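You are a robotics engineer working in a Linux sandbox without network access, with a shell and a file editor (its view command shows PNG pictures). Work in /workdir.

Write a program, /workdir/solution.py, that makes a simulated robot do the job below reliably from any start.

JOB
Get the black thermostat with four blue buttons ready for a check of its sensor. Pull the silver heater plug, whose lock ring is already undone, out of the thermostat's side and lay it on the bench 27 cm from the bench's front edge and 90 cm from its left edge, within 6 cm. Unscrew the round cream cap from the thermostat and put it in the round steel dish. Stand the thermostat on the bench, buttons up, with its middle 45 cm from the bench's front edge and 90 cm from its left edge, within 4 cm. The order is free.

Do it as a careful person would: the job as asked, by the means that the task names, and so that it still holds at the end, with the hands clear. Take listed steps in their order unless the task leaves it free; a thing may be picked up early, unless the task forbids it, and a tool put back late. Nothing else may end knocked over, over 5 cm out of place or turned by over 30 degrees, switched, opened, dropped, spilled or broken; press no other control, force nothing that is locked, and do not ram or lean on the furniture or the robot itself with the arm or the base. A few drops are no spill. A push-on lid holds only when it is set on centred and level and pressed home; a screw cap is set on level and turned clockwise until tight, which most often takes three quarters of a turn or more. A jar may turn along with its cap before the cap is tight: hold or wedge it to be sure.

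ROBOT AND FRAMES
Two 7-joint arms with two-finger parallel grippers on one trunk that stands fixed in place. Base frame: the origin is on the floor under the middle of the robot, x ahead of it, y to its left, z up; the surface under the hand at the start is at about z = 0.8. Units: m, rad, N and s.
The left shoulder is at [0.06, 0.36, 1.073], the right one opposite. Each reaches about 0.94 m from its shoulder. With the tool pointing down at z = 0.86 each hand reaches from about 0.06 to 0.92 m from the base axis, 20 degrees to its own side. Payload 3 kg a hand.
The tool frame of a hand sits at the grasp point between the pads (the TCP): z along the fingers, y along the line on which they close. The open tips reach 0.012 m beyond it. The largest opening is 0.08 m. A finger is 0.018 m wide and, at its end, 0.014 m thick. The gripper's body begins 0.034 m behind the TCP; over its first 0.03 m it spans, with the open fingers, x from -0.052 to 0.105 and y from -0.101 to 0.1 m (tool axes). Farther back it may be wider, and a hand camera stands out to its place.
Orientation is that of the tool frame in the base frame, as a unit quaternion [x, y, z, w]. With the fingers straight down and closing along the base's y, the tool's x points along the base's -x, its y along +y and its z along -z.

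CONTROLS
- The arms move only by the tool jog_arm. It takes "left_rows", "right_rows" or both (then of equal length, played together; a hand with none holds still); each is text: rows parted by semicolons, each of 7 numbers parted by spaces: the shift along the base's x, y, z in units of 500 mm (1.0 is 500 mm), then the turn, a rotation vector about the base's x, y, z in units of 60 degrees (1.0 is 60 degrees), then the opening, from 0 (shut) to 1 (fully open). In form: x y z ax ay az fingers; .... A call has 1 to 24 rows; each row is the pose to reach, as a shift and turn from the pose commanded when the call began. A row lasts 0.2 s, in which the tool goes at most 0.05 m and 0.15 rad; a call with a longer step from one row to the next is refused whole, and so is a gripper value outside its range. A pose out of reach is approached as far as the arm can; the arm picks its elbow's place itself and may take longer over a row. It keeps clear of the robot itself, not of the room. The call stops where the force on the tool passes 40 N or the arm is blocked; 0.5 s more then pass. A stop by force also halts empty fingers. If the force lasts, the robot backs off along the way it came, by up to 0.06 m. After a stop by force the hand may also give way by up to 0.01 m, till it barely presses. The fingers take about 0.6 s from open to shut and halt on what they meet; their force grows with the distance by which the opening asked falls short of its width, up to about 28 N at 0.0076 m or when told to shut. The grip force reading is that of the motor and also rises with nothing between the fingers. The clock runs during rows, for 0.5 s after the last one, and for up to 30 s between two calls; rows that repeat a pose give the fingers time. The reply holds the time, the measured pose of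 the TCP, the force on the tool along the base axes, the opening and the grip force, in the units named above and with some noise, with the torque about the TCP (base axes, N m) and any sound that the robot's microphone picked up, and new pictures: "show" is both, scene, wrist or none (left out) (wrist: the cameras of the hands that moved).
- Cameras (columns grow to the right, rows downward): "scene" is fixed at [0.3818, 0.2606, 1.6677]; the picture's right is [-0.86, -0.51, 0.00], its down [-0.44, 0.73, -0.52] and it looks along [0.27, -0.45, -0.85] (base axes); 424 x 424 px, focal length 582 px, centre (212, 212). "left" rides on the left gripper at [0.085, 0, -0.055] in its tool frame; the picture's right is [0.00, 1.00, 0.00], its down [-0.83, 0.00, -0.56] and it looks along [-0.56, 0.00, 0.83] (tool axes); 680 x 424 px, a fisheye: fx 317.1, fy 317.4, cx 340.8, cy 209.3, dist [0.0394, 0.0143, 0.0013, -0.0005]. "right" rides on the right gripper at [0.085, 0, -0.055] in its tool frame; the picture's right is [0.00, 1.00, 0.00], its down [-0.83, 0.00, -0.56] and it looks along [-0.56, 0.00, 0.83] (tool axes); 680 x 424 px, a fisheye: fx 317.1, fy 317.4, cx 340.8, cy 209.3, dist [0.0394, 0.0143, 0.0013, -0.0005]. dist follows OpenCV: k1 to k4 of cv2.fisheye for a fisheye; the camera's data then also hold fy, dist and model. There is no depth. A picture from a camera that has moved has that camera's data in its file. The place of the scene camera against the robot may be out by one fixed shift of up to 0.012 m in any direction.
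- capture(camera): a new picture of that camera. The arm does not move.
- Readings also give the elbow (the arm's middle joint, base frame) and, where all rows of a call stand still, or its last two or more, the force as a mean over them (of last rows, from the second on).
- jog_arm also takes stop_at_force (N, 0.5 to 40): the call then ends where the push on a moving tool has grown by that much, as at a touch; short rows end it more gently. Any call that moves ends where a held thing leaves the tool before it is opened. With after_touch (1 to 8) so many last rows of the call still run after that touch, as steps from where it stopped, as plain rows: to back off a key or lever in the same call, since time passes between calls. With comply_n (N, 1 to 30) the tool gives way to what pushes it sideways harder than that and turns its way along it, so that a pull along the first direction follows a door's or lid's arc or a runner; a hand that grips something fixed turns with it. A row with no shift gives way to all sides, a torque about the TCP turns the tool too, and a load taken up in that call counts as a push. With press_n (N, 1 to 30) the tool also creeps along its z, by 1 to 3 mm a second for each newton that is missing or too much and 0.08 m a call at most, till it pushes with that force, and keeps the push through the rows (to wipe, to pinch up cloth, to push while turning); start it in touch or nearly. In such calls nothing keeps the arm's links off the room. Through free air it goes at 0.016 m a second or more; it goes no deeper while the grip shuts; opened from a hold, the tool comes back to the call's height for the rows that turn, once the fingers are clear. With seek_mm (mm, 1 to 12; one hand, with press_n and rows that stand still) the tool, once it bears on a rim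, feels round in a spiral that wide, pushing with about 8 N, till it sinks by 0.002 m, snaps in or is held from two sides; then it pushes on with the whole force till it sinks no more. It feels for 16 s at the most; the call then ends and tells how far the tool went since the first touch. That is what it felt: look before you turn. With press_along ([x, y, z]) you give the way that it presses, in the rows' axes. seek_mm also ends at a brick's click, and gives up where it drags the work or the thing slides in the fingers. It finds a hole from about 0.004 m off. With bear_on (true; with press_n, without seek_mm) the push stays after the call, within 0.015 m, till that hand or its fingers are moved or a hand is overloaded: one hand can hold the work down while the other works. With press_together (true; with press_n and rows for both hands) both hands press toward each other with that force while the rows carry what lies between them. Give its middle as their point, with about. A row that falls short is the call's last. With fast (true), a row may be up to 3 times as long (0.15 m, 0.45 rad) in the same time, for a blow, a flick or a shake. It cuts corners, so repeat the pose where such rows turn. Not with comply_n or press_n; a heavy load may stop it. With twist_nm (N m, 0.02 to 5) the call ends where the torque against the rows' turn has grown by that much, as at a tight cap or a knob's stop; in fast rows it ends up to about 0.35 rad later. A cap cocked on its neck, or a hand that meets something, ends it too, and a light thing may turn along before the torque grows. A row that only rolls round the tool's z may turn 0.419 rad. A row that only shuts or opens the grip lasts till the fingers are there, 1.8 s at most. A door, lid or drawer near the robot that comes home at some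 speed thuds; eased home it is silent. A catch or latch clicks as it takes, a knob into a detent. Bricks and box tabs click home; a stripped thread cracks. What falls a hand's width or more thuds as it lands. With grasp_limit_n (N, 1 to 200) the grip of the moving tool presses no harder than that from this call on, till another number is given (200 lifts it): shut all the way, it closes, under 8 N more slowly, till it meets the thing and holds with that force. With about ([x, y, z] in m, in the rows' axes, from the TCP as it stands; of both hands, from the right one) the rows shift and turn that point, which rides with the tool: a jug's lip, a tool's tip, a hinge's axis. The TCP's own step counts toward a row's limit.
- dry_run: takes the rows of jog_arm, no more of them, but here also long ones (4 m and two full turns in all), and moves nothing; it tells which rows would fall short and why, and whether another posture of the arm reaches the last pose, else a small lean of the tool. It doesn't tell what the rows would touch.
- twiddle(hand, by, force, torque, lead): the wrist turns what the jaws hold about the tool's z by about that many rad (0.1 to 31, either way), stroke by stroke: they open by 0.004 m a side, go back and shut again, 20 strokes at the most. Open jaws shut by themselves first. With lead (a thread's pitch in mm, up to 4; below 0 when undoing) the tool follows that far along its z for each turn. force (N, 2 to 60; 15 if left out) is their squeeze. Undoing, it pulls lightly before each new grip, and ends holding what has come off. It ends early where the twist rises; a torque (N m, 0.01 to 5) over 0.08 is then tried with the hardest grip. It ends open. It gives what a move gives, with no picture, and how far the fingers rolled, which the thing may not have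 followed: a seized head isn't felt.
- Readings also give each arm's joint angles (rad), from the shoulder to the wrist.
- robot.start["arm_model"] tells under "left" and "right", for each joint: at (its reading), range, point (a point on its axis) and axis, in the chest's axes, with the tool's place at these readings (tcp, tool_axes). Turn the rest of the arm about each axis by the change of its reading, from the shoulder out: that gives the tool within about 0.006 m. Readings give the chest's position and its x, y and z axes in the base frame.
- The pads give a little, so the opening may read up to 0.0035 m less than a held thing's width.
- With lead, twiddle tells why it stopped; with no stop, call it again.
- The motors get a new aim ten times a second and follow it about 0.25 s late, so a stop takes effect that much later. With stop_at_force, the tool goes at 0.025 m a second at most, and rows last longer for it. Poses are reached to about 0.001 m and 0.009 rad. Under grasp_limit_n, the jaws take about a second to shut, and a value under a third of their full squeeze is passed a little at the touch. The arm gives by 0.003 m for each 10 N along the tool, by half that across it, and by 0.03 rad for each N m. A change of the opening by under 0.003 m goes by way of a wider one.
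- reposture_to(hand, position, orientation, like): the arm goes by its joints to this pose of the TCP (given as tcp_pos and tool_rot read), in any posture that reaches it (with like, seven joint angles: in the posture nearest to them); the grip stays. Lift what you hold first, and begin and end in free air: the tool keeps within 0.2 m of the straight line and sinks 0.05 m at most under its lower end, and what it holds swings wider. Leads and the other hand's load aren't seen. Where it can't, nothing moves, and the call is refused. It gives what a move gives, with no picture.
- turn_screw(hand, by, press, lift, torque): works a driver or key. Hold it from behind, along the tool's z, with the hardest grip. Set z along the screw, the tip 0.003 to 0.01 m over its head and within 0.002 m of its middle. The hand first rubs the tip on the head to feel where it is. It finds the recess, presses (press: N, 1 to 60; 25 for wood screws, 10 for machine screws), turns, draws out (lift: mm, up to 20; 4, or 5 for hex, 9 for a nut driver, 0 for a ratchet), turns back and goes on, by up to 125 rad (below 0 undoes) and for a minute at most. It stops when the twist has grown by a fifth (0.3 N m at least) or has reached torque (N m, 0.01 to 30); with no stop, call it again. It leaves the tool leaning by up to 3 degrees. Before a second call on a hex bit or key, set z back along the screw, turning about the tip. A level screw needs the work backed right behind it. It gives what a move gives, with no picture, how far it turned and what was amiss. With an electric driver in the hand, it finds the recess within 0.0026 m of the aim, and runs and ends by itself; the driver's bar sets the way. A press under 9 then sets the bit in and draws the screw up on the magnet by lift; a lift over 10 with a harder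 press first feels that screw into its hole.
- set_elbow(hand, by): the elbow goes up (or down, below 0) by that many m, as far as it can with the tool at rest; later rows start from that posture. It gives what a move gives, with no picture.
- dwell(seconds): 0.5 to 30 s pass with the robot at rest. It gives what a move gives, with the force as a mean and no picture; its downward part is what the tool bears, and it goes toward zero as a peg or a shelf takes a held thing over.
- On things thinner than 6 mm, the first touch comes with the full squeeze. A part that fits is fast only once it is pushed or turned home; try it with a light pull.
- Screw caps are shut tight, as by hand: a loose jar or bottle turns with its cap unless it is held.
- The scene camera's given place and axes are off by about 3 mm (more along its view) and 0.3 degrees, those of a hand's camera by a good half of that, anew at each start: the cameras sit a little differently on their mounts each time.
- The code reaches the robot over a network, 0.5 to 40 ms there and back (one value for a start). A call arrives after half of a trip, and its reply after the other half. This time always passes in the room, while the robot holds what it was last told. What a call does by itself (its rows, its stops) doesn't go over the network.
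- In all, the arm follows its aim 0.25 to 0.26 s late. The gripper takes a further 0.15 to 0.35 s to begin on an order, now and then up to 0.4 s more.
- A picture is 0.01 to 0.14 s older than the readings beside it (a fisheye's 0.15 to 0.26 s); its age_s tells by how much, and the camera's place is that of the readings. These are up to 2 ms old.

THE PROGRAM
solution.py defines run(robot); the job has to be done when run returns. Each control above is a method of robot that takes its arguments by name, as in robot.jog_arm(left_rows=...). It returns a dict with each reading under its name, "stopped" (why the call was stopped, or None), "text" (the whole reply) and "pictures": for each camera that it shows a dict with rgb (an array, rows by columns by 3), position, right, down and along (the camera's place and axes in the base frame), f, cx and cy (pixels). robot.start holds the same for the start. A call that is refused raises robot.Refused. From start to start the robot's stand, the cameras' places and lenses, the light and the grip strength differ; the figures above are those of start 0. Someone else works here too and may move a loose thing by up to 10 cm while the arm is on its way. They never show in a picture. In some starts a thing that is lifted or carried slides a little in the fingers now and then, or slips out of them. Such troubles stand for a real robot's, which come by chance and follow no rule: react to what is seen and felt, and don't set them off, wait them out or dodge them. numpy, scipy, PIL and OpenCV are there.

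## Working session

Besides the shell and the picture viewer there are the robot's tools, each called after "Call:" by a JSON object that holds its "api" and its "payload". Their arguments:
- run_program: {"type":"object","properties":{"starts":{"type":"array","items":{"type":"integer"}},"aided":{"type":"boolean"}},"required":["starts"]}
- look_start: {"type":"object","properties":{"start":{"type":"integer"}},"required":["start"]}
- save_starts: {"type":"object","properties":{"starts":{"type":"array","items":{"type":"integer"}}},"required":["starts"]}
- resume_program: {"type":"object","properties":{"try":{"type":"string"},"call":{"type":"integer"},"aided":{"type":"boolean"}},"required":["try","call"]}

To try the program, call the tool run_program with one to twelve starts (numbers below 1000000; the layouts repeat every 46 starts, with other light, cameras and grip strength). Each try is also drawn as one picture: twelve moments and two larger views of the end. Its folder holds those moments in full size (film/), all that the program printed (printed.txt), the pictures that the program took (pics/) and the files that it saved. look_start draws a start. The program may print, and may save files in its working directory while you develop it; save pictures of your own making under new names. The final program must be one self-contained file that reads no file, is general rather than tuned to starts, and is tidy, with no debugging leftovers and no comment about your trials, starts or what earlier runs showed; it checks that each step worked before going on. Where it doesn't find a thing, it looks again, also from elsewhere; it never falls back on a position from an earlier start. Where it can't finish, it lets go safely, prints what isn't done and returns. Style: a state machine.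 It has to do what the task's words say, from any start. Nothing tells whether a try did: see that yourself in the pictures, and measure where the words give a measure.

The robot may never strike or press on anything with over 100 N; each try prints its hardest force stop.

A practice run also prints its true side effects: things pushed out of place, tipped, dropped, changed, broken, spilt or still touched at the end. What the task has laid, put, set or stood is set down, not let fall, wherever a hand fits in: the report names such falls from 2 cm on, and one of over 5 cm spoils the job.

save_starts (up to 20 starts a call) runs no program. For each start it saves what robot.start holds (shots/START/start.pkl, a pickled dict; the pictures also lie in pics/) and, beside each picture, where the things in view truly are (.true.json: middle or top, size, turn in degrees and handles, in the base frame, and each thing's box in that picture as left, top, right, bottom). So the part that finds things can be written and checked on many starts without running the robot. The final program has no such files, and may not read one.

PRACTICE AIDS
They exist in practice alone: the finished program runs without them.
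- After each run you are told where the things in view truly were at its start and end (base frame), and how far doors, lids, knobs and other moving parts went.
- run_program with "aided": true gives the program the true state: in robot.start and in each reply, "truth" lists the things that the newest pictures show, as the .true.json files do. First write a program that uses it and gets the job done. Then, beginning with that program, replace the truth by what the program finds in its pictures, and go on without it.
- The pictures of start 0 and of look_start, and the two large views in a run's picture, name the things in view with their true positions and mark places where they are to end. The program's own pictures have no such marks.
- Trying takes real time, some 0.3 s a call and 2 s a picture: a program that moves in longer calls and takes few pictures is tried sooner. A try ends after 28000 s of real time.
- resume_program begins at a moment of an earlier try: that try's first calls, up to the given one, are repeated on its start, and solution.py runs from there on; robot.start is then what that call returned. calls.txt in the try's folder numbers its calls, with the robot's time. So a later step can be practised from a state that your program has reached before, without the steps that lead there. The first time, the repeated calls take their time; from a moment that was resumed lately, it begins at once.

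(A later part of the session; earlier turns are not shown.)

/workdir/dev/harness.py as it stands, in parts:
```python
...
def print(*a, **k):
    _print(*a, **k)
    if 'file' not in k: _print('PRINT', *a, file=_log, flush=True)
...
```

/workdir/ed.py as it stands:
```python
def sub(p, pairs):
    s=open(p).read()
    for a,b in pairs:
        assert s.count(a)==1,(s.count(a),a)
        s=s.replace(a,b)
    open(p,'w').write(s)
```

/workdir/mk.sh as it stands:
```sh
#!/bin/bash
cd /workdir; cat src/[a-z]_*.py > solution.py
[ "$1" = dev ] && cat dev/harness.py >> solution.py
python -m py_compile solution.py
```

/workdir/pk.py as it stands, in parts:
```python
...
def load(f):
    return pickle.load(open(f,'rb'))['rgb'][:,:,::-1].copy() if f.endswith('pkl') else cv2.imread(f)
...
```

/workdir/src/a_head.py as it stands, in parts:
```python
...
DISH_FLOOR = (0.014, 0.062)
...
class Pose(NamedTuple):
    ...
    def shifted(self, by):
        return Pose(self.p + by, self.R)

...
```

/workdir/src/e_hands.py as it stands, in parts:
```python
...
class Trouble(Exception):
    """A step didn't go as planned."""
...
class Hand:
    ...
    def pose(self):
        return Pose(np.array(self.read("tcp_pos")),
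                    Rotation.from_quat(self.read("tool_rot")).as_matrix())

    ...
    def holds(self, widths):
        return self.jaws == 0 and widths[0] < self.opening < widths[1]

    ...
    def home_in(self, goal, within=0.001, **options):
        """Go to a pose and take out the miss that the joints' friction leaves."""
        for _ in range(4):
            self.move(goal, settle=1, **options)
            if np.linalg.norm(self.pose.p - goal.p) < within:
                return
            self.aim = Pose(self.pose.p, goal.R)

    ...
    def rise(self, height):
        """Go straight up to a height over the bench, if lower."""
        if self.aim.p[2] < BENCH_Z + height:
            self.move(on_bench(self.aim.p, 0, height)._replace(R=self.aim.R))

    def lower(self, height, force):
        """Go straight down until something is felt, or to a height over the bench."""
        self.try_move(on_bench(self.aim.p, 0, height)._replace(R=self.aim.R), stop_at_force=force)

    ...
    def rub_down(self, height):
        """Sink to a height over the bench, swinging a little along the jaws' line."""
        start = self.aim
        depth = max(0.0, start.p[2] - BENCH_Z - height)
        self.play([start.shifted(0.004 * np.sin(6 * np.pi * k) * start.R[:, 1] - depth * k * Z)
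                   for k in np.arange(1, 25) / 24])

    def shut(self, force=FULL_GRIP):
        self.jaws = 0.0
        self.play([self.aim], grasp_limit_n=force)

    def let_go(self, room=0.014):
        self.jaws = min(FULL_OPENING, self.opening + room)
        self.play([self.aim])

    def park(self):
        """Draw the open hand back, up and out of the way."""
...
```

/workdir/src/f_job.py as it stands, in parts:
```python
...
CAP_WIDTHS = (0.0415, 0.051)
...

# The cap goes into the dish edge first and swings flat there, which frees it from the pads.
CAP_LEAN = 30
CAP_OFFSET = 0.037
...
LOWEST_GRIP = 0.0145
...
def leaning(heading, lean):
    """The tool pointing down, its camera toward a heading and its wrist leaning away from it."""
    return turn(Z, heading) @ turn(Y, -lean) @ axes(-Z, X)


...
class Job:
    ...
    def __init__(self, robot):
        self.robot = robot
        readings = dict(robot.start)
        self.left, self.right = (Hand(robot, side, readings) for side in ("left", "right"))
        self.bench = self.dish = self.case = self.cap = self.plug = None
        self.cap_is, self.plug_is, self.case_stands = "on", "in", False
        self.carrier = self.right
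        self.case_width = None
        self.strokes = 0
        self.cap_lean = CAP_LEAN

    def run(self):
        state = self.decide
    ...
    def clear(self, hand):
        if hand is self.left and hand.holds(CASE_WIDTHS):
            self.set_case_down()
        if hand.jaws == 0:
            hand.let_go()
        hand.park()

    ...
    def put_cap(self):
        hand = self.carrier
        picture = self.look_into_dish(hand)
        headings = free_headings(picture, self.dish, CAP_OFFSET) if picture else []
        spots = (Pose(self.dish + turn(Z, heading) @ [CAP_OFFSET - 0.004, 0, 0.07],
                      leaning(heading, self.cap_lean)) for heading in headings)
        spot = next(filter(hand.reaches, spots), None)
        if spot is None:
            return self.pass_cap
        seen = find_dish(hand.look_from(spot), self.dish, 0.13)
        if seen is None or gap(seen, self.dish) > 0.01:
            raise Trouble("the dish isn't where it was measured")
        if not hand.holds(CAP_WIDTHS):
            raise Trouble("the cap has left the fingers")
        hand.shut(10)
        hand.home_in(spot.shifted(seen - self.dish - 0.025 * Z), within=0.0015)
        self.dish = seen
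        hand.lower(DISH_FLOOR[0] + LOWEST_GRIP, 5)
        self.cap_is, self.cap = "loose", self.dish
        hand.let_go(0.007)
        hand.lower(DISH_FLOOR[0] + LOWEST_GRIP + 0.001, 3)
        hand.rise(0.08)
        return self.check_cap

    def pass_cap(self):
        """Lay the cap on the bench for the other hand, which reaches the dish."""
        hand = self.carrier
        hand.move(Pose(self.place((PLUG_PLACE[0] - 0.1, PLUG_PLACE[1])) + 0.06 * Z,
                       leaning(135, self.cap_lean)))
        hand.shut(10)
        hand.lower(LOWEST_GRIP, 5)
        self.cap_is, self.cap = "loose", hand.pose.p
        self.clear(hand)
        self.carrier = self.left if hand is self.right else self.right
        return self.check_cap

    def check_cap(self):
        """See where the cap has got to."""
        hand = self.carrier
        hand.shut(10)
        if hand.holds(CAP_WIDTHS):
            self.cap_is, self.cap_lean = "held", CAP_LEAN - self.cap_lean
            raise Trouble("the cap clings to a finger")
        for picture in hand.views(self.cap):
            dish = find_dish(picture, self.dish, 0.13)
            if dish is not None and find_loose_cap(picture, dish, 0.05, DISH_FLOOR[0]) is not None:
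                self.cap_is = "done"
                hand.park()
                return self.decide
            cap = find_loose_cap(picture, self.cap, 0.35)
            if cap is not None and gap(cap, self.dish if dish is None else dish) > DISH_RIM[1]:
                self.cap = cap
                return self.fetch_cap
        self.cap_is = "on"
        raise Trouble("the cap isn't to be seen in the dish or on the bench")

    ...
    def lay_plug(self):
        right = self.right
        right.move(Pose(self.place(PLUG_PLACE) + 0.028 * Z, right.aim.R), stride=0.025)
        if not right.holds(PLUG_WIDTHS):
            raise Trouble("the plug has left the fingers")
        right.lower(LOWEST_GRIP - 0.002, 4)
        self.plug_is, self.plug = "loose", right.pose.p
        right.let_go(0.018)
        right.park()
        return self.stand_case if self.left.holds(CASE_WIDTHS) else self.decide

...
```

```bash
cd /workdir && for d in runs/039_start{18,20,12,17,19,21}; do echo $d; grep -B3 -A4 "STOP.*lay_plug\|lay_plug r p=\[0.[0-9]*, -\?0.[0-9]*, 0.8[01]" $d/log.txt | grep -v "SOUND\|thermostat" | head -9 | cut -c1-200 ; done
```

```text
runs/039_start18
      TRUE 185.2 heater plug [0.681, -0.001, 0.826] 80.0 90
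  .120 185.2 lay_plug r p=[0.6784, -0.0038, 0.8278] F=[-0.1, 0.2, 0.4] o=0.069,0.0127
      TRUE 186.6 heater plug [0.682, -0.001, 0.813] 83.0 90
   STOP 121 186.6 lay_plug stopped in row 1 (right hand): the force on the tool passed its limit at 40 N (the readings are from after the
  .121 186.6 lay_plug r p=[0.6789, -0.0037, 0.8142] F=[0.2, 0.1, -1.0] o=0.069,0.0127
      TRUE 187.5 heater plug [0.69, 0.024, 0.808] -165.0 92
  .122 187.5 lay_plug r p=[0.6789, -0.0037, 0.8142] F=[-0.28, -0.08, 0.43] o=0.069,0.0307
  .123 188.8 lay_plug r p=[0.6559, -0.0217, 0.9213] F=[0.4, -0.4, 0.1] o=0.069,0.0307
  .124 189.7 lay_plug r p=[0.6565, -0.0224, 0.9913] F=[0.4, -0.4, -0.4] o=0.069,0.0307
runs/039_start20
      TRUE 191.3 heater plug [0.581, 0.002, 0.829] 138.0 89
  .120 191.3 lay_plug r p=[0.5776, -0.001, 0.8287] F=[-0.4, -0.6, -0.9] o=0.0691,0.0123
      TRUE 192.8 heater plug [0.582, 0.003, 0.814] 138.0 89
   STOP 121 192.8 lay_plug stopped in row 1 (right hand): the force on the tool passed its limit at 40 N (the readings are from after the
  .121 192.8 lay_plug r p=[0.578, -0.0004, 0.8143] F=[0.3, -0.5, 1.2] o=0.0691,0.0123
      TRUE 193.9 heater plug [0.585, 0.006, 0.807] 163.0 92
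  .122 193.9 lay_plug r p=[0.578, -0.0004, 0.8143] F=[0.03, -0.05, 0.13] o=0.0691,0.0303
  .123 195.0 lay_plug r p=[0.5525, -0.0191, 0.9194] F=[-0.6, 0.2, 0.2] o=0.0691,0.0303
  .124 196.0 lay_plug r p=[0.5547, -0.0175, 0.9901] F=[-0.2, -0.2, -1.3] o=0.0691,0.0303
runs/039_start12
      TRUE 189.6 heater plug [0.63, 0.049, 0.825] 113.0 92
  .123 189.6 lay_plug r p=[0.6278, 0.0467, 0.8259] F=[0.4, 0.5, 0.2] o=0.0693,0.0121
      TRUE 191.0 heater plug [0.629, 0.05, 0.814] 113.0 92
   STOP 124 191.0 lay_plug stopped in row 1 (right hand): the force on the tool changed by as much as was asked; the commanded pose now l
  .124 191.0 lay_plug r p=[0.6269, 0.0468, 0.8142] F=[-0.3, -0.3, 1.2] o=0.0693,0.0121
      TRUE 192.1 heater plug [0.637, 0.064, 0.808] -162.0 92
  .125 192.1 lay_plug r p=[0.6269, 0.0468, 0.8142] F=[0.19, -0.13, 0.25] o=0.0693,0.0305
  .126 193.2 lay_plug r p=[0.6062, 0.0274, 0.9204] F=[-0.1, -0.5, -0.2] o=0.0693,0.0305
  .127 194.3 lay_plug r p=[0.6064, 0.0272, 0.9903] F=[0.1, 0.4, 0.5] o=0.0693,0.0305
runs/039_start17
      TRUE 184.5 heater plug [0.633, 0.046, 0.825] 49.0 91
  .125 184.5 lay_plug r p=[0.6303, 0.0439, 0.8275] F=[-0.1, -1.2, 0.5] o=0.0691,0.0126
      TRUE 186.1 heater plug [0.632, 0.047, 0.812] 46.0 91
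   STOP 126 186.1 lay_plug stopped in row 1 (right hand): the force on the tool changed by as much as was asked; the commanded pose now l
  .126 186.1 lay_plug r p=[0.6287, 0.0445, 0.8144] F=[0.0, -0.4, 1.4] o=0.0691,0.0126
      TRUE 187.2 heater plug [0.636, 0.051, 0.808] 176.0 92
  .127 187.2 lay_plug r p=[0.6288, 0.0445, 0.8144] F=[-0.17, -0.18, 0.21] o=0.0691,0.0307
  .128 188.4 lay_plug r p=[0.6083, 0.0276, 0.9185] F=[-0.5, -1.1, -0.7] o=0.0691,0.0307
  .129 189.3 lay_plug r p=[0.6085, 0.028, 0.9906] F=[-0.6, 0.3, -0.1] o=0.0691,0.0307
runs/039_start19
      TRUE 188.4 heater plug [0.631, 0.0, 0.828] -24.0 90
  .122 188.4 lay_plug r p=[0.628, -0.0027, 0.8292] F=[-0.5, -0.5, -0.4] o=0.0692,0.0124
      TRUE 189.5 heater plug [0.631, 0.0, 0.813] -14.0 90
  .123 189.5 lay_plug r p=[0.6282, -0.0028, 0.8145] F=[-0.4, 0.6, -0.4] o=0.0692,0.0124
      TRUE 190.7 heater plug [0.633, 0.004, 0.807] 158.0 92
  .124 190.7 lay_plug r p=[0.6282, -0.0028, 0.8145] F=[0.12, 0.04, -0.27] o=0.0692,0.0303
  .125 191.9 lay_plug r p=[0.6049, -0.0206, 0.92] F=[0.2, -0.3, 0.7] o=0.0692,0.0303
  .126 192.8 lay_plug r p=[0.606, -0.0208, 0.9909] F=[0.5, 0.3, 0.6] o=0.0692,0.0303
  .127 195.4 lay_plug r p=[0.4493, -0.3499, 1.1207] F=[0.3, 0.3, 0.1] o=0.0692,0.0798
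runs/039_start21
      TRUE 188.6 heater plug [0.631, -0.05, 0.828] 25.0 90
  .121 188.6 lay_plug r p=[0.6276, -0.0528, 0.8281] F=[-0.7, -0.6, 1.0] o=0.069,0.0127
      TRUE 190.1 heater plug [0.632, -0.049, 0.814] 34.0 90
   STOP 122 190.1 lay_plug stopped in row 1 (right hand): the force on the tool changed by as much as was asked; the commanded pose now l
  .122 190.1 lay_plug r p=[0.6278, -0.0521, 0.8143] F=[-0.1, -0.1, 2.1] o=0.069,0.0127
      TRUE 191.2 heater plug [0.634, -0.048, 0.807] 163.0 92
  .123 191.2 lay_plug r p=[0.6276, -0.0523, 0.8143] F=[-0.26, -0.66, 2.13] o=0.069,0.0302
  .124 192.5 lay_plug r p=[0.6069, -0.071, 0.9193] F=[0.1, -0.3, -0.4] o=0.069,0.0306
  .125 193.4 lay_plug r p=[0.6044, -0.0709, 0.9898] F=[-0.7, 0.7, -0.4] o=0.069,0.0306
```

```bash
cd /workdir && python - <<'E'
from ed import sub
sub('src/f_job.py', [
('''# The cap goes into the dish edge first and swings flat there, which frees it from the pads.
''', '''# The cap goes into the dish edge first, so that the floor can strip it from a pad it clings to.
'''),
('''        self.cap_lean = CAP_LEAN

''', '''        self.cap_clings = False

'''),
('''                      leaning(heading, self.cap_lean)) for heading in headings)''', '''                      leaning(heading, CAP_LEAN)) for heading in headings)'''),
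('''        hand.shut(10)
        hand.home_in(spot.shifted(seen - self.dish - 0.025 * Z), within=0.0015)
        self.dish = seen
        hand.lower(DISH_FLOOR[0] + LOWEST_GRIP, 5)
        self.cap_is, self.cap = "loose", self.dish
        hand.let_go(0.007)
        hand.lower(DISH_FLOOR[0] + LOWEST_GRIP + 0.001, 3)
        hand.rise(0.08)
        return self.check_cap
''', '''        hand.home_in(spot.shifted(seen - self.dish - 0.025 * Z), within=0.0015)
        self.dish = seen
        self.set_cap_down(DISH_FLOOR[0])
        return self.check_cap

    def set_cap_down(self, floor):
        """Leave the cap on a floor at this height, and feel that it hasn't come up again."""
        hand = self.carrier
        hand.shut(10)
        hand.lower(floor + LOWEST_GRIP + 0.001, 5)
        self.cap_is, self.cap = "loose", hand.pose.p
        hand.let_go()
        if self.cap_clings:
            hand.rub_down(floor + LOWEST_GRIP)
        hand.rise(floor + 0.038)
        hand.shut(10)
        self.cap_clings = hand.holds(CAP_WIDTHS)
        if self.cap_clings:
            self.cap_is = "held"
            raise Trouble("the cap clings to a finger")
        hand.rise(0.08)
'''),
('''                       leaning(135, self.cap_lean)))
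        hand.shut(10)
        hand.lower(LOWEST_GRIP, 5)
        self.cap_is, self.cap = "loose", hand.pose.p
        self.clear(hand)
''', '''                       leaning(135, CAP_LEAN)))
        self.set_cap_down(0)
        hand.park()
'''),
('''        hand.shut(10)
        if hand.holds(CAP_WIDTHS):
            self.cap_is, self.cap_lean = "held", CAP_LEAN - self.cap_lean
            raise Trouble("the cap clings to a finger")
        for picture''', '''        for picture'''),
('''        self.cap_is, self.cap_lean = "held", CAP_LEAN
''', '''        self.cap_is = "held"
'''),
('''        right.lower(LOWEST_GRIP - 0.002, 4)''', '''        right.lower(LOWEST_GRIP + 0.001, 4)'''),
])
E
grep -n "cap_lean" src/*.py; ./mk.sh dev
```

```text
(no output)
```

Call:
{"api": "run_program", "payload": {"starts": [9,23,24,25,26,27,28,29], "aided": true}}

```text
start 9: the program ran to its end; ended at 217 s after 147 calls; force stops 0; side effects: none; picture: runs/046_start9/film.png
truly, at the start (base frame, m): heater plug middle [0.714, -0.013, 0.832], turned 104.0 degrees; sensor housing middle [0.762, 0.051, 0.829], slid to 0.0 (shut 0.0, open 0.0); thermostat middle [0.72, 0.05, 0.828], turned -90.0 degrees; nut middle [0.498, 0.268, 0.818], turned -70.0 degrees; nut middle [0.508, 0.236, 0.818], turned -40.0 degrees; nut middle [0.472, 0.242, 0.818], turned -90.0 degrees; steel parts dish middle [0.49, 0.25, 0.821], turned -90.0 degrees; fan lock ring middle [0.665, -0.225, 0.808], turned to 360.0 degrees (shut 0.0, open 360.0); fan plug middle [0.666, -0.236, 0.807], turned 11.0 degrees; heater lead middle [0.695, 0.122, 0.805]; heater lock ring middle [0.714, -0.002, 0.832], turned to 360.0 degrees (shut 0.0, open 360.0); warming plate middle [0.765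, 0.41, 0.808], turned -90.0 degrees; supply lead middle [0.779, -0.009, 0.807]; fan lead middle [0.782, -0.432, 0.802]; sensor cap middle [0.775, 0.051, 0.829], turned -90.0 degrees; capacitor middle [0.85, 0.265, 0.807], turned -60.0 degrees
truly, at the end (base frame, m): heater plug middle [0.634, -0.004, 0.807], turned 160.0 degrees; sensor housing middle [0.85, 0.011, 0.829], slid to 0.0 (shut 0.0, open 0.0); thermostat middle [0.811, -0.004, 0.828], turned -70.0 degrees; work bench top [0.75, 0.05, 0.8], turned -90.0 degrees; cross screwdriver middle [0.67, 0.65, 0.815], turned -78.0 degrees; fan plug middle [0.666, -0.236, 0.807], turned 11.0 degrees; fan lock ring middle [0.665, -0.225, 0.808], turned to 360.0 degrees (shut 0.0, open 360.0); sensor cap middle [0.457, 0.276, 0.822], turned -91.0 degrees; nut middle [0.492, 0.271, 0.818], turned -64.0 degrees
truly, parts that move: sensor housing slides from 0 (shut) to 0 (open) mm: 0 at the start, 0 to 0 on the way, 0 at the end; fan lock ring turns from 0 (shut) to 360 (open) degrees: 360 at the start, 360 to 360 on the way, 360 at the end; heater lock ring turns from 0 (shut) to 360 (open) degrees: 360 at the start, 360 to 360 on the way, 360 at the end; unit button slides from 0 (shut) to 2 (open) mm: -0 at the start, -0 to -0 on the way, -0 at the end; socket switch turns from -12 (shut) to 12 (open) degrees: 12 at the start, 12 to 12 on the way, 12 at the end; power button slides from 0 (shut) to 1 (open) mm: -0 at the start, -0 to -0 on the way, -0 at the end; down arrow button slides from 0 (shut) to 1 (open) mm: -0 at the start, -0 to -0 on the way, -0 at the end; settings button slides from 0 (shut) to 1 (open) mm: -0 at the start, -0 to -0 on the way, -0 at the end
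Done: the cap is in the dish; the plug and the thermostat are at their places.

start 23: the program ran to its end; ended at 219 s after 146 calls; force stops 0; side effects: none; picture: runs/046_start23/film.png
truly, at the start (base frame, m): heater plug middle [0.764, -0.013, 0.832], turned 104.0 degrees; sensor housing middle [0.812, 0.051, 0.829], slid to 0.0 (shut 0.0, open 0.0); thermostat middle [0.77, 0.05, 0.828], turned -90.0 degrees; nut middle [0.558, 0.236, 0.818], turned -40.0 degrees; nut middle [0.548, 0.268, 0.818], turned -70.0 degrees; steel parts dish middle [0.54, 0.25, 0.821], turned -90.0 degrees; nut middle [0.522, 0.242, 0.818], turned -90.0 degrees; heater lead middle [0.745, 0.122, 0.805]; fan lock ring middle [0.715, -0.225, 0.808], turned to 360.0 degrees (shut 0.0, open 360.0); fan plug middle [0.716, -0.236, 0.807], turned 11.0 degrees; heater lock ring middle [0.764, -0.002, 0.832], turned to 360.0 degrees (shut 0.0, open 360.0); sensor cap middle [0.825, 0.051, 0.829], turned -90.0 degrees; warming plate middle [0.815, 0.41, 0.808], turned -90.0 degrees; capacitor middle [0.9, 0.265, 0.807], turned -60.0 degrees; terminal block middle [0.92, 0.295, 0.805], turned -78.0 degrees; supply lead middle [0.829, -0.009, 0.807]
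truly, at the end (base frame, m): heater plug middle [0.685, 0.02, 0.808], turned -174.0 degrees; sensor housing middle [0.899, 0.018, 0.829], slid to 0.0 (shut 0.0, open 0.0); thermostat middle [0.86, 0.003, 0.828], turned -70.0 degrees; work bench top [0.8, 0.05, 0.8], turned -90.0 degrees; cross screwdriver middle [0.72, 0.65, 0.815], turned -78.0 degrees; fan plug middle [0.716, -0.236, 0.807], turned 11.0 degrees; fan lock ring middle [0.715, -0.225, 0.808], turned to 360.0 degrees (shut 0.0, open 360.0); sensor cap middle [0.518, 0.266, 0.826], turned -70.0 degrees; nut middle [0.547, 0.268, 0.818], turned -68.0 degrees
truly, parts that move: sensor housing slides from 0 (shut) to 0 (open) mm: 0 at the start, 0 to 0 on the way, 0 at the end; fan lock ring turns from 0 (shut) to 360 (open) degrees: 360 at the start, 360 to 360 on the way, 360 at the end; heater lock ring turns from 0 (shut) to 360 (open) degrees: 360 at the start, 360 to 360 on the way, 360 at the end; unit button slides from 0 (shut) to 2 (open) mm: -0 at the start, -0 to -0 on the way, -0 at the end; power button slides from 0 (shut) to 1 (open) mm: -0 at the start, -0 to -0 on the way, -0 at the end; settings button slides from 0 (shut) to 1 (open) mm: -0 at the start, -0 to -0 on the way, -0 at the end; down arrow button slides from 0 (shut) to 1 (open) mm: -0 at the start, -0 to -0 on the way, -0 at the end; up arrow button slides from 0 (shut) to 1 (open) mm: -0 at the start, -0 to -0 on the way, -0 at the end
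Done: the cap is in the dish; the plug and the thermostat are at their places.

start 24: the program ran to its end; ended at 221 s after 145 calls; force stops 0; side effects: none; picture: runs/046_start24/film.png
truly, at the start (base frame, m): heater plug middle [0.714, -0.013, 0.832], turned 104.0 degrees; sensor housing middle [0.762, 0.051, 0.829], slid to 0.0 (shut 0.0, open 0.0); thermostat middle [0.72, 0.05, 0.828], turned -90.0 degrees; nut middle [0.498, 0.268, 0.818], turned -70.0 degrees; nut middle [0.508, 0.236, 0.818], turned -40.0 degrees; nut middle [0.472, 0.242, 0.818], turned -90.0 degrees; steel parts dish middle [0.49, 0.25, 0.821], turned -90.0 degrees; fan plug middle [0.666, -0.236, 0.807], turned 11.0 degrees; fan lock ring middle [0.665, -0.225, 0.808], turned to 360.0 degrees (shut 0.0, open 360.0); heater lead middle [0.695, 0.122, 0.805]; fan lead middle [0.782, -0.432, 0.802]; warming plate middle [0.765, 0.41, 0.808], turned -90.0 degrees; heater lock ring middle [0.714, -0.002, 0.832], turned to 360.0 degrees (shut 0.0, open 360.0); pencil middle [0.73, -0.562, 0.804], turned -4.0 degrees; fan rotor middle [0.914, -0.349, 0.856], turned to -0.0 degrees (shut 0.0, open 360.0); cooling fan middle [0.915, -0.35, 0.851], turned -140.0 degrees
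truly, at the end (base frame, m): heater plug middle [0.641, 0.005, 0.807], turned 172.0 degrees; sensor housing middle [0.849, 0.013, 0.829], slid to 0.0 (shut 0.0, open 0.0); thermostat middle [0.81, -0.002, 0.828], turned -70.0 degrees; work bench top [0.75, 0.05, 0.8], turned -90.0 degrees; cross screwdriver middle [0.67, 0.65, 0.815], turned -78.0 degrees; fan plug middle [0.666, -0.236, 0.807], turned 11.0 degrees; fan lock ring middle [0.665, -0.225, 0.808], turned to 360.0 degrees (shut 0.0, open 360.0); sensor cap middle [0.46, 0.278, 0.822], turned -70.0 degrees; nut middle [0.494, 0.27, 0.818], turned -67.0 degrees
truly, parts that move: sensor housing slides from 0 (shut) to 0 (open) mm: 0 at the start, 0 to 0 on the way, 0 at the end; fan lock ring turns from 0 (shut) to 360 (open) degrees: 360 at the start, 360 to 360 on the way, 360 at the end; heater lock ring turns from 0 (shut) to 360 (open) degrees: 360 at the start, 360 to 360 on the way, 360 at the end; fan rotor turns from 0 (shut) to 360 (open) degrees: -0 at the start, -0 to -0 on the way, -0 at the end; unit button slides from 0 (shut) to 2 (open) mm: -0 at the start, -0 to -0 on the way, -0 at the end; socket switch turns from -12 (shut) to 12 (open) degrees: 12 at the start, 12 to 12 on the way, 12 at the end; power button slides from 0 (shut) to 1 (open) mm: -0 at the start, -0 to -0 on the way, -0 at the end; down arrow button slides from 0 (shut) to 1 (open) mm: -0 at the start, -0 to -0 on the way, -0 at the end
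Done: the cap is in the dish; the plug and the thermostat are at their places.

start 25: the program ran to its end; ended at 216 s after 142 calls; force stops 0; side effects: none; picture: runs/046_start25/film.png
truly, at the start (base frame, m): heater plug middle [0.664, -0.013, 0.832], turned 104.0 degrees; sensor housing middle [0.712, 0.051, 0.829], slid to 0.0 (shut 0.0, open 0.0); thermostat middle [0.67, 0.05, 0.828], turned -90.0 degrees; nut middle [0.458, 0.236, 0.818], turned -40.0 degrees; nut middle [0.448, 0.268, 0.818], turned -70.0 degrees; nut middle [0.422, 0.242, 0.818], turned -90.0 degrees; steel parts dish middle [0.44, 0.25, 0.821], turned -90.0 degrees; fan lock ring middle [0.615, -0.225, 0.808], turned to 360.0 degrees (shut 0.0, open 360.0); fan plug middle [0.616, -0.236, 0.807], turned 11.0 degrees; heater lead middle [0.645, 0.122, 0.805]; heater lock ring middle [0.664, -0.002, 0.832], turned to 360.0 degrees (shut 0.0, open 360.0); unit button middle [0.865, -0.12, 0.858], slid to -0.0 (shut 0.0, open 0.002); warming plate middle [0.715, 0.41, 0.808], turned -90.0 degrees; supply lead middle [0.729, -0.009, 0.807]; fan rotor middle [0.864, -0.349, 0.856], turned to -0.0 degrees (shut 0.0, open 360.0); room thermometer middle [0.871, -0.121, 0.829], turned -102.0 degrees
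truly, at the end (base frame, m): heater plug middle [0.587, 0.0, 0.807], turned 170.0 degrees; sensor housing middle [0.8, 0.011, 0.829], slid to 0.0 (shut 0.0, open 0.0); thermostat middle [0.761, -0.004, 0.828], turned -70.0 degrees; work bench top [0.7, 0.05, 0.8], turned -90.0 degrees; cross screwdriver middle [0.62, 0.65, 0.815], turned -78.0 degrees; fan plug middle [0.616, -0.236, 0.807], turned 11.0 degrees; fan lock ring middle [0.615, -0.225, 0.808], turned to 360.0 degrees (shut 0.0, open 360.0); sensor cap middle [0.412, 0.276, 0.822], turned -68.0 degrees; fan lead middle [0.732, -0.432, 0.802]; nut middle [0.446, 0.269, 0.818], turned -68.0 degrees; warming plate middle [0.715, 0.41, 0.808], turned -90.0 degrees; pencil middle [0.68, -0.562, 0.804], turned -4.0 degrees; steel parts dish middle [0.438, 0.251, 0.821], turned -88.0 degrees
truly, parts that move: sensor housing slides from 0 (shut) to 0 (open) mm: 0 at the start, 0 to 0 on the way, 0 at the end; fan lock ring turns from 0 (shut) to 360 (open) degrees: 360 at the start, 360 to 360 on the way, 360 at the end; heater lock ring turns from 0 (shut) to 360 (open) degrees: 360 at the start, 360 to 360 on the way, 360 at the end; unit button slides from 0 (shut) to 2 (open) mm: -0 at the start, -0 to -0 on the way, -0 at the end; fan rotor turns from 0 (shut) to 360 (open) degrees: -0 at the start, -0 to -0 on the way, -0 at the end; socket switch turns from -12 (shut) to 12 (open) degrees: 12 at the start, 12 to 12 on the way, 12 at the end; power button slides from 0 (shut) to 1 (open) mm: -0 at the start, -0 to -0 on the way, -0 at the end; settings button slides from 0 (shut) to 1 (open) mm: -0 at the start, -0 to -0 on the way, -0 at the end
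Done: the cap is in the dish; the plug and the thermostat are at their places.

start 26: the program ran to its end; ended at 256 s after 171 calls; force stops 0; side effects: none; picture: runs/046_start26/film.png
truly, at the start (base frame, m): heater plug middle [0.714, -0.063, 0.832], turned 104.0 degrees; sensor housing middle [0.762, 0.001, 0.829], slid to 0.0 (shut 0.0, open 0.0); thermostat middle [0.72, 0.0, 0.828], turned -90.0 degrees; nut middle [0.508, 0.186, 0.818], turned -40.0 degrees; nut middle [0.472, 0.192, 0.818], turned -90.0 degrees; nut middle [0.498, 0.218, 0.818], turned -70.0 degrees; steel parts dish middle [0.49, 0.2, 0.821], turned -90.0 degrees; fan lock ring middle [0.665, -0.275, 0.808], turned to 360.0 degrees (shut 0.0, open 360.0); fan plug middle [0.666, -0.286, 0.807], turned 11.0 degrees; heater lead middle [0.695, 0.072, 0.805]; heater lock ring middle [0.714, -0.052, 0.832], turned to 360.0 degrees (shut 0.0, open 360.0); sensor cap middle [0.775, 0.001, 0.829], turned -90.0 degrees; supply lead middle [0.779, -0.059, 0.807]; warming plate middle [0.765, 0.36, 0.808], turned -90.0 degrees; capacitor middle [0.85, 0.215, 0.807], turned -60.0 degrees
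truly, at the end (base frame, m): heater plug middle [0.639, -0.046, 0.807], turned 167.0 degrees; sensor housing middle [0.85, -0.037, 0.829], slid to 0.0 (shut 0.0, open 0.0); thermostat middle [0.811, -0.051, 0.828], turned -70.0 degrees; work bench top [0.75, 0.0, 0.8], turned -90.0 degrees; cross screwdriver middle [0.67, 0.6, 0.815], turned -78.0 degrees; fan plug middle [0.666, -0.286, 0.807], turned 11.0 degrees; fan lock ring middle [0.665, -0.275, 0.808], turned to 360.0 degrees (shut 0.0, open 360.0)
truly, parts that move: sensor housing slides from 0 (shut) to 0 (open) mm: 0 at the start, 0 to 0 on the way, 0 at the end; fan lock ring turns from 0 (shut) to 360 (open) degrees: 360 at the start, 360 to 360 on the way, 360 at the end; heater lock ring turns from 0 (shut) to 360 (open) degrees: 360 at the start, 360 to 360 on the way, 360 at the end; unit button slides from 0 (shut) to 2 (open) mm: -0 at the start, -0 to -0 on the way, -0 at the end; down arrow button slides from 0 (shut) to 1 (open) mm: -0 at the start, -0 to -0 on the way, -0 at the end; power button slides from 0 (shut) to 1 (open) mm: -0 at the start, -0 to -0 on the way, -0 at the end; up arrow button slides from 0 (shut) to 1 (open) mm: -0 at the start, -0 to -0 on the way, -0 at the end; settings button slides from 0 (shut) to 1 (open) mm: -0 at the start, -0 to -0 on the way, -0 at the end
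put_cap: the right hand didn't get there: stopped in row 15 (right hand): the held thing left the tool
Done: the cap is in the dish; the plug and the thermostat are at their places.

start 27: the program ran to its end; ended at 217 s after 147 calls; force stops 0; side effects: none; picture: runs/046_start27/film.png
truly, at the start (base frame, m): heater plug middle [0.714, 0.037, 0.832], turned 104.0 degrees; sensor housing middle [0.762, 0.101, 0.829], slid to 0.0 (shut 0.0, open 0.0); thermostat middle [0.72, 0.1, 0.828], turned -90.0 degrees; fan lock ring middle [0.665, -0.175, 0.808], turned to 360.0 degrees (shut 0.0, open 360.0); fan plug middle [0.666, -0.186, 0.807], turned 11.0 degrees; nut middle [0.498, 0.318, 0.818], turned -70.0 degrees; nut middle [0.508, 0.286, 0.818], turned -40.0 degrees; steel parts dish middle [0.49, 0.3, 0.821], turned -90.0 degrees; nut middle [0.472, 0.292, 0.818], turned -90.0 degrees; heater lock ring middle [0.714, 0.048, 0.832], turned to 360.0 degrees (shut 0.0, open 360.0); heater lead middle [0.695, 0.172, 0.805]; warming plate middle [0.765, 0.46, 0.808], turned -90.0 degrees; capacitor middle [0.85, 0.315, 0.807], turned -60.0 degrees; supply lead middle [0.779, 0.041, 0.807]; sensor cap middle [0.775, 0.101, 0.829], turned -90.0 degrees; terminal block middle [0.87, 0.345, 0.805], turned -78.0 degrees
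truly, at the end (base frame, m): heater plug middle [0.638, 0.058, 0.808], turned -176.0 degrees; sensor housing middle [0.85, 0.06, 0.829], slid to 0.0 (shut 0.0, open 0.0); thermostat middle [0.811, 0.045, 0.828], turned -70.0 degrees; work bench top [0.75, 0.1, 0.8], turned -90.0 degrees; sensor cap middle [0.465, 0.327, 0.822], turned -66.0 degrees; cross screwdriver middle [0.67, 0.7, 0.815], turned -78.0 degrees; nut middle [0.498, 0.318, 0.818], turned -70.0 degrees; fan plug middle [0.666, -0.186, 0.807], turned 11.0 degrees; steel parts dish middle [0.49, 0.3, 0.821], turned -90.0 degrees; nut middle [0.472, 0.292, 0.818], turned -90.0 degrees; fan lock ring middle [0.665, -0.175, 0.808], turned to 360.0 degrees (shut 0.0, open 360.0); nut middle [0.508, 0.286, 0.818], turned -40.0 degrees; pencil middle [0.73, -0.512, 0.804], turned -4.0 degrees
truly, parts that move: sensor housing slides from 0 (shut) to 0 (open) mm: 0 at the start, 0 to 0 on the way, 0 at the end; fan lock ring turns from 0 (shut) to 360 (open) degrees: 360 at the start, 360 to 360 on the way, 360 at the end; heater lock ring turns from 0 (shut) to 360 (open) degrees: 360 at the start, 360 to 360 on the way, 360 at the end; unit button slides from 0 (shut) to 2 (open) mm: -0 at the start, -0 to -0 on the way, -0 at the end; socket switch turns from -12 (shut) to 12 (open) degrees: 12 at the start, 12 to 12 on the way, 12 at the end; power button slides from 0 (shut) to 1 (open) mm: -0 at the start, -0 to -0 on the way, -0 at the end; settings button slides from 0 (shut) to 1 (open) mm: -0 at the start, -0 to -0 on the way, -0 at the end; down arrow button slides from 0 (shut) to 1 (open) mm: -0 at the start, -0 to -0 on the way, -0 at the end
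Done: the cap is in the dish; the plug and the thermostat are at their places.

start 28: the program ran to its end; ended at 273 s after 189 calls; force stops 2, the hardest at 40 N; side effects: none; picture: runs/046_start28/film.png
truly, at the start (base frame, m): heater plug middle [0.764, -0.013, 0.832], turned 104.0 degrees; sensor housing middle [0.812, 0.051, 0.829], slid to 0.0 (shut 0.0, open 0.0); thermostat middle [0.77, 0.05, 0.828], turned -90.0 degrees; nut middle [0.548, 0.268, 0.818], turned -70.0 degrees; nut middle [0.558, 0.236, 0.818], turned -40.0 degrees; steel parts dish middle [0.54, 0.25, 0.821], turned -90.0 degrees; nut middle [0.522, 0.242, 0.818], turned -90.0 degrees; heater lead middle [0.745, 0.122, 0.805]; warming plate middle [0.815, 0.41, 0.808], turned -90.0 degrees; capacitor middle [0.9, 0.265, 0.807], turned -60.0 degrees; sensor cap middle [0.825, 0.051, 0.829], turned -90.0 degrees; terminal block middle [0.92, 0.295, 0.805], turned -78.0 degrees; heater lock ring middle [0.764, -0.002, 0.832], turned to 360.0 degrees (shut 0.0, open 360.0); fan lock ring middle [0.715, -0.225, 0.808], turned to 360.0 degrees (shut 0.0, open 360.0); fan plug middle [0.716, -0.236, 0.807], turned 11.0 degrees; supply lead middle [0.829, -0.009, 0.807]
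truly, at the end (base frame, m): heater plug middle [0.691, 0.008, 0.807], turned 179.0 degrees; sensor housing middle [0.899, 0.008, 0.829], slid to 0.0 (shut 0.0, open 0.0); thermostat middle [0.86, -0.007, 0.828], turned -70.0 degrees; work bench top [0.8, 0.05, 0.8], turned -90.0 degrees; cross screwdriver middle [0.72, 0.65, 0.815], turned -78.0 degrees; fan plug middle [0.716, -0.236, 0.807], turned 11.0 degrees; fan lock ring middle [0.715, -0.225, 0.808], turned to 360.0 degrees (shut 0.0, open 360.0); sensor cap middle [0.512, 0.276, 0.822], turned -67.0 degrees; nut middle [0.547, 0.268, 0.818], turned -69.0 degrees
truly, parts that move: sensor housing slides from 0 (shut) to 0 (open) mm: 0 at the start, 0 to 0 on the way, 0 at the end; heater lock ring turns from 0 (shut) to 360 (open) degrees: 360 at the start, 360 to 360 on the way, 360 at the end; fan lock ring turns from 0 (shut) to 360 (open) degrees: 360 at the start, 360 to 360 on the way, 360 at the end; unit button slides from 0 (shut) to 2 (open) mm: -0 at the start, -0 to -0 on the way, -0 at the end; power button slides from 0 (shut) to 1 (open) mm: -0 at the start, -0 to -0 on the way, -0 at the end; settings button slides from 0 (shut) to 1 (open) mm: -0 at the start, -0 to -0 on the way, -0 at the end; down arrow button slides from 0 (shut) to 1 (open) mm: -0 at the start, -0 to -0 on the way, -0 at the end; up arrow button slides from 0 (shut) to 1 (open) mm: -0 at the start, -0 to -0 on the way, -0 at the end
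grip_case: the thermostat isn't between the fingers
grip_case: the thermostat isn't between the fingers
Done: the cap is in the dish; the plug and the thermostat are at their places.

start 29: the program ran to its end; ended at 240 s after 162 calls; force stops 0; side effects: none; picture: runs/046_start29/film.png
truly, at the start (base frame, m): heater plug middle [0.714, -0.013, 0.832], turned 104.0 degrees; sensor housing middle [0.762, 0.051, 0.829], slid to 0.0 (shut 0.0, open 0.0); thermostat middle [0.72, 0.05, 0.828], turned -90.0 degrees; work bench top [0.75, 0.05, 0.8], turned -90.0 degrees; nut middle [0.498, 0.268, 0.818], turned -70.0 degrees; nut middle [0.508, 0.236, 0.818], turned -40.0 degrees; steel parts dish middle [0.49, 0.25, 0.821], turned -90.0 degrees; nut middle [0.472, 0.242, 0.818], turned -90.0 degrees; fan lock ring middle [0.665, -0.225, 0.808], turned to 360.0 degrees (shut 0.0, open 360.0); fan plug middle [0.666, -0.236, 0.807], turned 11.0 degrees; heater lead middle [0.695, 0.122, 0.805]; warming plate middle [0.765, 0.41, 0.808], turned -90.0 degrees; capacitor middle [0.85, 0.265, 0.807], turned -60.0 degrees; sensor cap middle [0.775, 0.051, 0.829], turned -90.0 degrees; heater lock ring middle [0.714, -0.002, 0.832], turned to 360.0 degrees (shut 0.0, open 360.0); terminal block middle [0.87, 0.295, 0.805], turned -78.0 degrees
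truly, at the end (base frame, m): heater plug middle [0.639, 0.001, 0.807], turned 166.0 degrees; sensor housing middle [0.85, 0.009, 0.829], slid to 0.0 (shut 0.0, open 0.0); thermostat middle [0.811, -0.006, 0.828], turned -70.0 degrees; work bench top [0.75, 0.05, 0.8], turned -90.0 degrees; cross screwdriver middle [0.67, 0.65, 0.815], turned -78.0 degrees; fan plug middle [0.666, -0.236, 0.807], turned 11.0 degrees; fan lock ring middle [0.665, -0.225, 0.808], turned to 360.0 degrees (shut 0.0, open 360.0); sensor cap middle [0.457, 0.279, 0.822], turned -71.0 degrees; nut middle [0.493, 0.271, 0.818], turned -71.0 degrees; steel parts dish middle [0.484, 0.254, 0.821], turned -91.0 degrees; nut middle [0.466, 0.246, 0.818], turned -91.0 degrees
truly, parts that move: sensor housing slides from 0 (shut) to 0 (open) mm: 0 at the start, 0 to 0 on the way, 0 at the end; fan lock ring turns from 0 (shut) to 360 (open) degrees: 360 at the start, 360 to 360 on the way, 360 at the end; heater lock ring turns from 0 (shut) to 360 (open) degrees: 360 at the start, 360 to 360 on the way, 360 at the end; unit button slides from 0 (shut) to 2 (open) mm: -0 at the start, -0 to -0 on the way, -0 at the end; socket switch turns from -12 (shut) to 12 (open) degrees: 12 at the start, 12 to 12 on the way, 12 at the end; power button slides from 0 (shut) to 1 (open) mm: -0 at the start, -0 to -0 on the way, -0 at the end; settings button slides from 0 (shut) to 1 (open) mm: -0 at the start, -0 to -0 on the way, -0 at the end; down arrow button slides from 0 (shut) to 1 (open) mm: -0 at the start, -0 to -0 on the way, -0 at the end
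put_cap: the cap clings to a finger
Done: the cap is in the dish; the plug and the thermostat are at their places.
```

```bash
cd /workdir && grep -B16 -A6 "STOP.*40 N" runs/046_start28/log.txt | grep -v "SOUND" | cut -c1-150 | head -64; echo; grep -B6 -A12 "STOP.*put_cap" runs/046_start23/log.txt | grep -v "SOUND\|find_" | cut -c1-130
```

```text
  .11 15.2 grip_case/measure_case l p=[0.7636, 0.0451, 0.9691] F=[0.0, 0.7, 0.1] o=0.0801,0.0799
  .12 16.1 grip_case/measure_case l p=[0.7637, 0.0452, 0.9692] F=[-0.16, 0.18, -0.07] o=0.0801,0.0799
   find_case p013_grip_case_left [0.7694 0.0482 0.8   ] 0.2 err [-1. -2.]
  .14 17.8 grip_case/measure_case l p=[0.767, 0.0493, 0.9687] F=[0.0, -0.2, -0.5] o=0.0801,0.0799
   find_case p015_grip_case_left [0.7687 0.0485 0.8   ] -0.0 err [-1. -1.]
  .16 20.1 grip_case l p=[0.7567, 0.0904, 0.9201] F=[-0.05, 0.2, 0.04] o=0.0801,0.0799
   find_case p017_grip_case_left [0.769  0.0493 0.8   ] 0.1 err [-1. -1.]
  .18 21.4 grip_case l p=[0.7579, 0.0945, 0.8691] F=[-0.3, -0.4, -0.4] o=0.0801,0.0799
  .19 22.4 grip_case l p=[0.7688, 0.1026, 0.8708] F=[0.3, 0.5, -0.9] o=0.0801,0.0799
  .20 24.3 grip_case l p=[0.7688, 0.0887, 0.8462] F=[-0.8, 0.2, 2.7] o=0.0801,0.0799
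  .21 25.2 grip_case l p=[0.7694, 0.0883, 0.8458] F=[-0.9, 0.2, 5.3] o=0.0801,0.0799
  .22 26.2 grip_case l p=[0.7696, 0.0882, 0.8456] F=[-2.6, 1.5, 9.3] o=0.0801,0.0799
  .23 27.1 grip_case l p=[0.7695, 0.0883, 0.8455] F=[0.4, -1.6, 10.4] o=0.0801,0.0799
      TRUE 28.4 heater plug [0.739, -0.018, 0.832] 73.0 90
      TRUE 28.4 thermostat [0.773, 0.035, 0.828] -117.0 0
      TRUE 28.4 sensor cap [0.822, 0.011, 0.829] -117.0 90
   STOP 24 28.4 grip_case stopped in row 1 (left hand): the force on the tool passed its limit at 40 N (the readings are from after the 
  .24 28.4 grip_case l p=[0.7753, 0.0911, 0.8614] F=[-0.41, -1.42, 15.26] o=0.0323,0.0799
PRINT grip_case: the thermostat isn't between the fingers
  .25 29.1 recover/clear r p=[0.4514, -0.3504, 1.1206] F=[-0.14, 0.16, 0.0] o=0.032,0.0799
  .26 30.1 recover/clear l p=[0.7755, 0.0902, 0.862] F=[0.02, 0.07, 0.05] o=0.0463,0.0799
  .27 31.9 recover/clear l p=[0.7863, 0.1498, 0.9532] F=[0.4, -0.2, 1.0] o=0.0463,0.0799
  .28 32.7 recover/clear l p=[0.7864, 0.1512, 0.9908] F=[-0.3, -0.6, -0.6] o=0.0463,0.0799
--
   find_loose_cap p122_check_cap_right [0.5134 0.2739 0.8215]  err [ 1. -2.]
  .123 182.1 check_cap r p=[0.4972, 0.2727, 1.0314] F=[0.3, 0.3, 0.0] o=0.0799,0.0797
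  .124 185.9 check_cap r p=[0.449, -0.3525, 1.1215] F=[-0.6, 0.0, 1.2] o=0.0799,0.0797
   find_case p125_grip_case_scene [0.7784 0.0393 0.8   ] -0.2 err [ 8. -5.]
  .128 190.9 grip_case/measure_case l p=[0.7647, 0.039, 0.9676] F=[-0.14, -0.07, 0.07] o=0.0799,0.0797
   find_case p129_grip_case_left [0.7693 0.0424 0.8   ] -0.2 err [-1. -2.]
  .130 192.0 grip_case/measure_case l p=[0.7642, 0.0416, 0.9683] F=[0.0, 0.8, 0.5] o=0.0799,0.0797
   find_case p131_grip_case_left [0.7693 0.042  0.8   ] -0.1 err [-1. -2.]
  .132 194.5 grip_case l p=[0.7536, 0.082, 0.9196] F=[-0.03, -0.05, -0.13] o=0.0799,0.0797
   find_case p133_grip_case_left [0.7689 0.043  0.8   ] -0.0 err [-1. -1.]
  .134 195.8 grip_case l p=[0.7549, 0.0847, 0.8696] F=[0.2, 0.3, -0.3] o=0.0799,0.0797
  .135 196.7 grip_case l p=[0.7691, 0.0974, 0.8706] F=[-0.2, 0.4, 0.9] o=0.0799,0.0797
  .136 198.6 grip_case l p=[0.7699, 0.0836, 0.8452] F=[-0.6, 0.4, 0.0] o=0.0799,0.0797
  .137 199.6 grip_case l p=[0.7692, 0.082, 0.8444] F=[0.0, -0.4, 0.5] o=0.0799,0.0797
      TRUE 200.9 heater plug [0.752, -0.029, 0.832] 88.0 90
      TRUE 200.9 thermostat [0.771, 0.03, 0.828] -102.0 0
   STOP 138 200.9 grip_case stopped in row 1 (left hand): the force on the tool passed its limit at 40 N (the readings are from after the 
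  .138 200.9 grip_case l p=[0.7755, 0.0849, 0.864] F=[-0.69, 1.38, 12.81] o=0.0002,0.0797
PRINT grip_case: the thermostat isn't between the fingers
  .139 201.7 recover/clear r p=[0.4494, -0.3529, 1.1216] F=[0.09, 0.03, -0.05] o=0.0002,0.0797
  .140 202.6 recover/clear l p=[0.7754, 0.0847, 0.8625] F=[-0.1, 0.11, 1.18] o=0.0139,0.0797
  .141 203.7 recover/clear l p=[0.7886, 0.1444, 0.9544] F=[0.7, -1.1, 0.1] o=0.0139,0.0797
  .142 204.5 recover/clear l p=[0.7897, 0.1466, 0.989] F=[-0.6, 0.4, -0.9] o=0.0139,0.0797
```

```bash
cd /workdir && python - <<'E'
import pickle, glob, numpy as np
from scipy.spatial.transform import Rotation as R
for d in ('046_start28','046_start23'):
  for f in sorted(glob.glob(f'runs/{d}/p*grip_case_left.pkl')):
    p=pickle.load(open(f,'rb')); pos,q,o=p['hands']['left']
    M=R.from_quat(q).as_matrix()
    print(f[-38:-19],pos,'x',np.round(M[:,0],2),'z',np.round(M[:,2],2))
E
sed -n 7,17p runs/046_start28/calls.txt; sed -n 1,16p runs/046_start28/log.txt | cut -c1-140
```

```text
ns/046_start28/p013 [0.7637, 0.0452, 0.9692] x [-0.99  0.    0.12] z [-0.12  0.   -0.99]
ns/046_start28/p015 [0.767, 0.0493, 0.9687] x [-0.88  0.47  0.12] z [-0.11  0.06 -0.99]
ns/046_start28/p017 [0.7567, 0.0904, 0.9201] x [-0.88  0.45 -0.17] z [-0.1  -0.53 -0.84]
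ns/046_start28/p033 [0.7321, 0.0519, 0.9577] x [-0.87  0.43 -0.24] z [ 0.21 -0.1  -0.97]
ns/046_start28/p035 [0.8034, 0.0765, 0.957] x [ 0.44  0.87 -0.24] z [-0.1  -0.22 -0.97]
ns/046_start28/p037 [0.7968, 0.0775, 0.9199] x [ 0.4   0.79 -0.47] z [-0.21 -0.42 -0.88]
ns/046_start28/p129 [0.7647, 0.039, 0.9676] x [-0.99 -0.    0.12] z [-0.12  0.01 -0.99]
ns/046_start28/p131 [0.7642, 0.0416, 0.9683] x [-0.98  0.18  0.12] z [-0.12  0.03 -0.99]
ns/046_start28/p133 [0.7536, 0.082, 0.9196] x [-0.98  0.22 -0.  ] z [-0.12 -0.55 -0.83]
ns/046_start28/p147 [0.7293, 0.0351, 0.9575] x [-0.95  0.19 -0.24] z [ 0.24 -0.04 -0.97]
ns/046_start28/p149 [0.7903, 0.0766, 0.9554] x [ 0.19  0.95 -0.24] z [-0.04 -0.24 -0.97]
ns/046_start28/p151 [0.78, 0.0793, 0.9181] x [ 0.18  0.86 -0.47] z [-0.09 -0.46 -0.88]
ns/046_start23/p013 [0.7531, 0.043, 0.969] x [-0.99  0.    0.13] z [-0.13  0.   -0.99]
ns/046_start23/p015 [0.7662, 0.0561, 0.969] x [0.   0.99 0.13] z [ 0.    0.13 -0.99]
ns/046_start23/p017 [0.7693, 0.0986, 0.919] x [-0.01  0.88 -0.47] z [ 0.   -0.47 -0.88]
ns/046_start23/p107 [0.7509, 0.0442, 0.9708] x [-0.99 -0.    0.13] z [-0.13  0.01 -0.99]
ns/046_start23/p109 [0.7667, 0.0593, 0.9697] x [-0.    0.99  0.12] z [ 0.    0.12 -0.99]
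ns/046_start23/p111 [0.7697, 0.1034, 0.9188] x [-0.    0.88 -0.47] z [ 0.   -0.47 -0.88]
7 9.2 s capture
8 9.5 s capture
9 9.8 s dry_run
10 9.8 s dry_run
11 15.2 s jog_arm
12 16.1 s jog_arm
13 16.2 s capture
14 17.8 s jog_arm
15 17.8 s capture
16 20.1 s jog_arm
17 20.2 s capture
      TRUE 0.0 heater plug [0.764, -0.013, 0.832] 104.0 90
      TRUE 0.0 thermostat [0.77, 0.05, 0.828] -90.0 0
      TRUE 0.0 steel parts dish [0.54, 0.25, 0.821] -90.0 0
      TRUE 0.0 sensor cap [0.825, 0.051, 0.829] -90.0 90
  .1 1.4 survey r p=[0.4519, -0.3504, 1.1214] F=[0.6, -0.7, 0.2] o=0.0801,0.0799
  .2 3.7 survey l p=[0.4493, 0.4008, 1.1204] F=[-0.77, 0.35, -0.08] o=0.0801,0.0799
   find_dish p003_survey_left [0.5375 0.245  0.8   ]  err [-3. -5.]
  .4 7.0 survey l p=[0.4989, 0.7194, 1.0994] F=[0.01, 0.66, -0.11] o=0.0801,0.0799
  .6 9.2 survey l p=[0.4393, 0.8596, 1.1496] F=[-0.34, 0.26, 0.32] o=0.0801,0.0799
   find_bench p007_survey_left [0.41  0.894 0.8  ] 0.0 err 
   find_case p008_grip_case_scene [0.7784 0.0454 0.8   ] -0.3 err [ 8. -5.]
  .11 15.2 grip_case/measure_case l p=[0.7636, 0.0451, 0.9691] F=[0.0, 0.7, 0.1] o=0.0801,0.0799
  .12 16.1 grip_case/measure_case l p=[0.7637, 0.0452, 0.9692] F=[-0.16, 0.18, -0.07] o=0.0801,0.0799
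   find_case p013_grip_case_left [0.7694 0.0482 0.8   ] 0.2 err [-1. -2.]
  .14 17.8 grip_case/measure_case l p=[0.767, 0.0493, 0.9687] F=[0.0, -0.2, -0.5] o=0.0801,0.0799
   find_case p015_grip_case_left [0.7687 0.0485 0.8   ] -0.0 err [-1. -1.]
```

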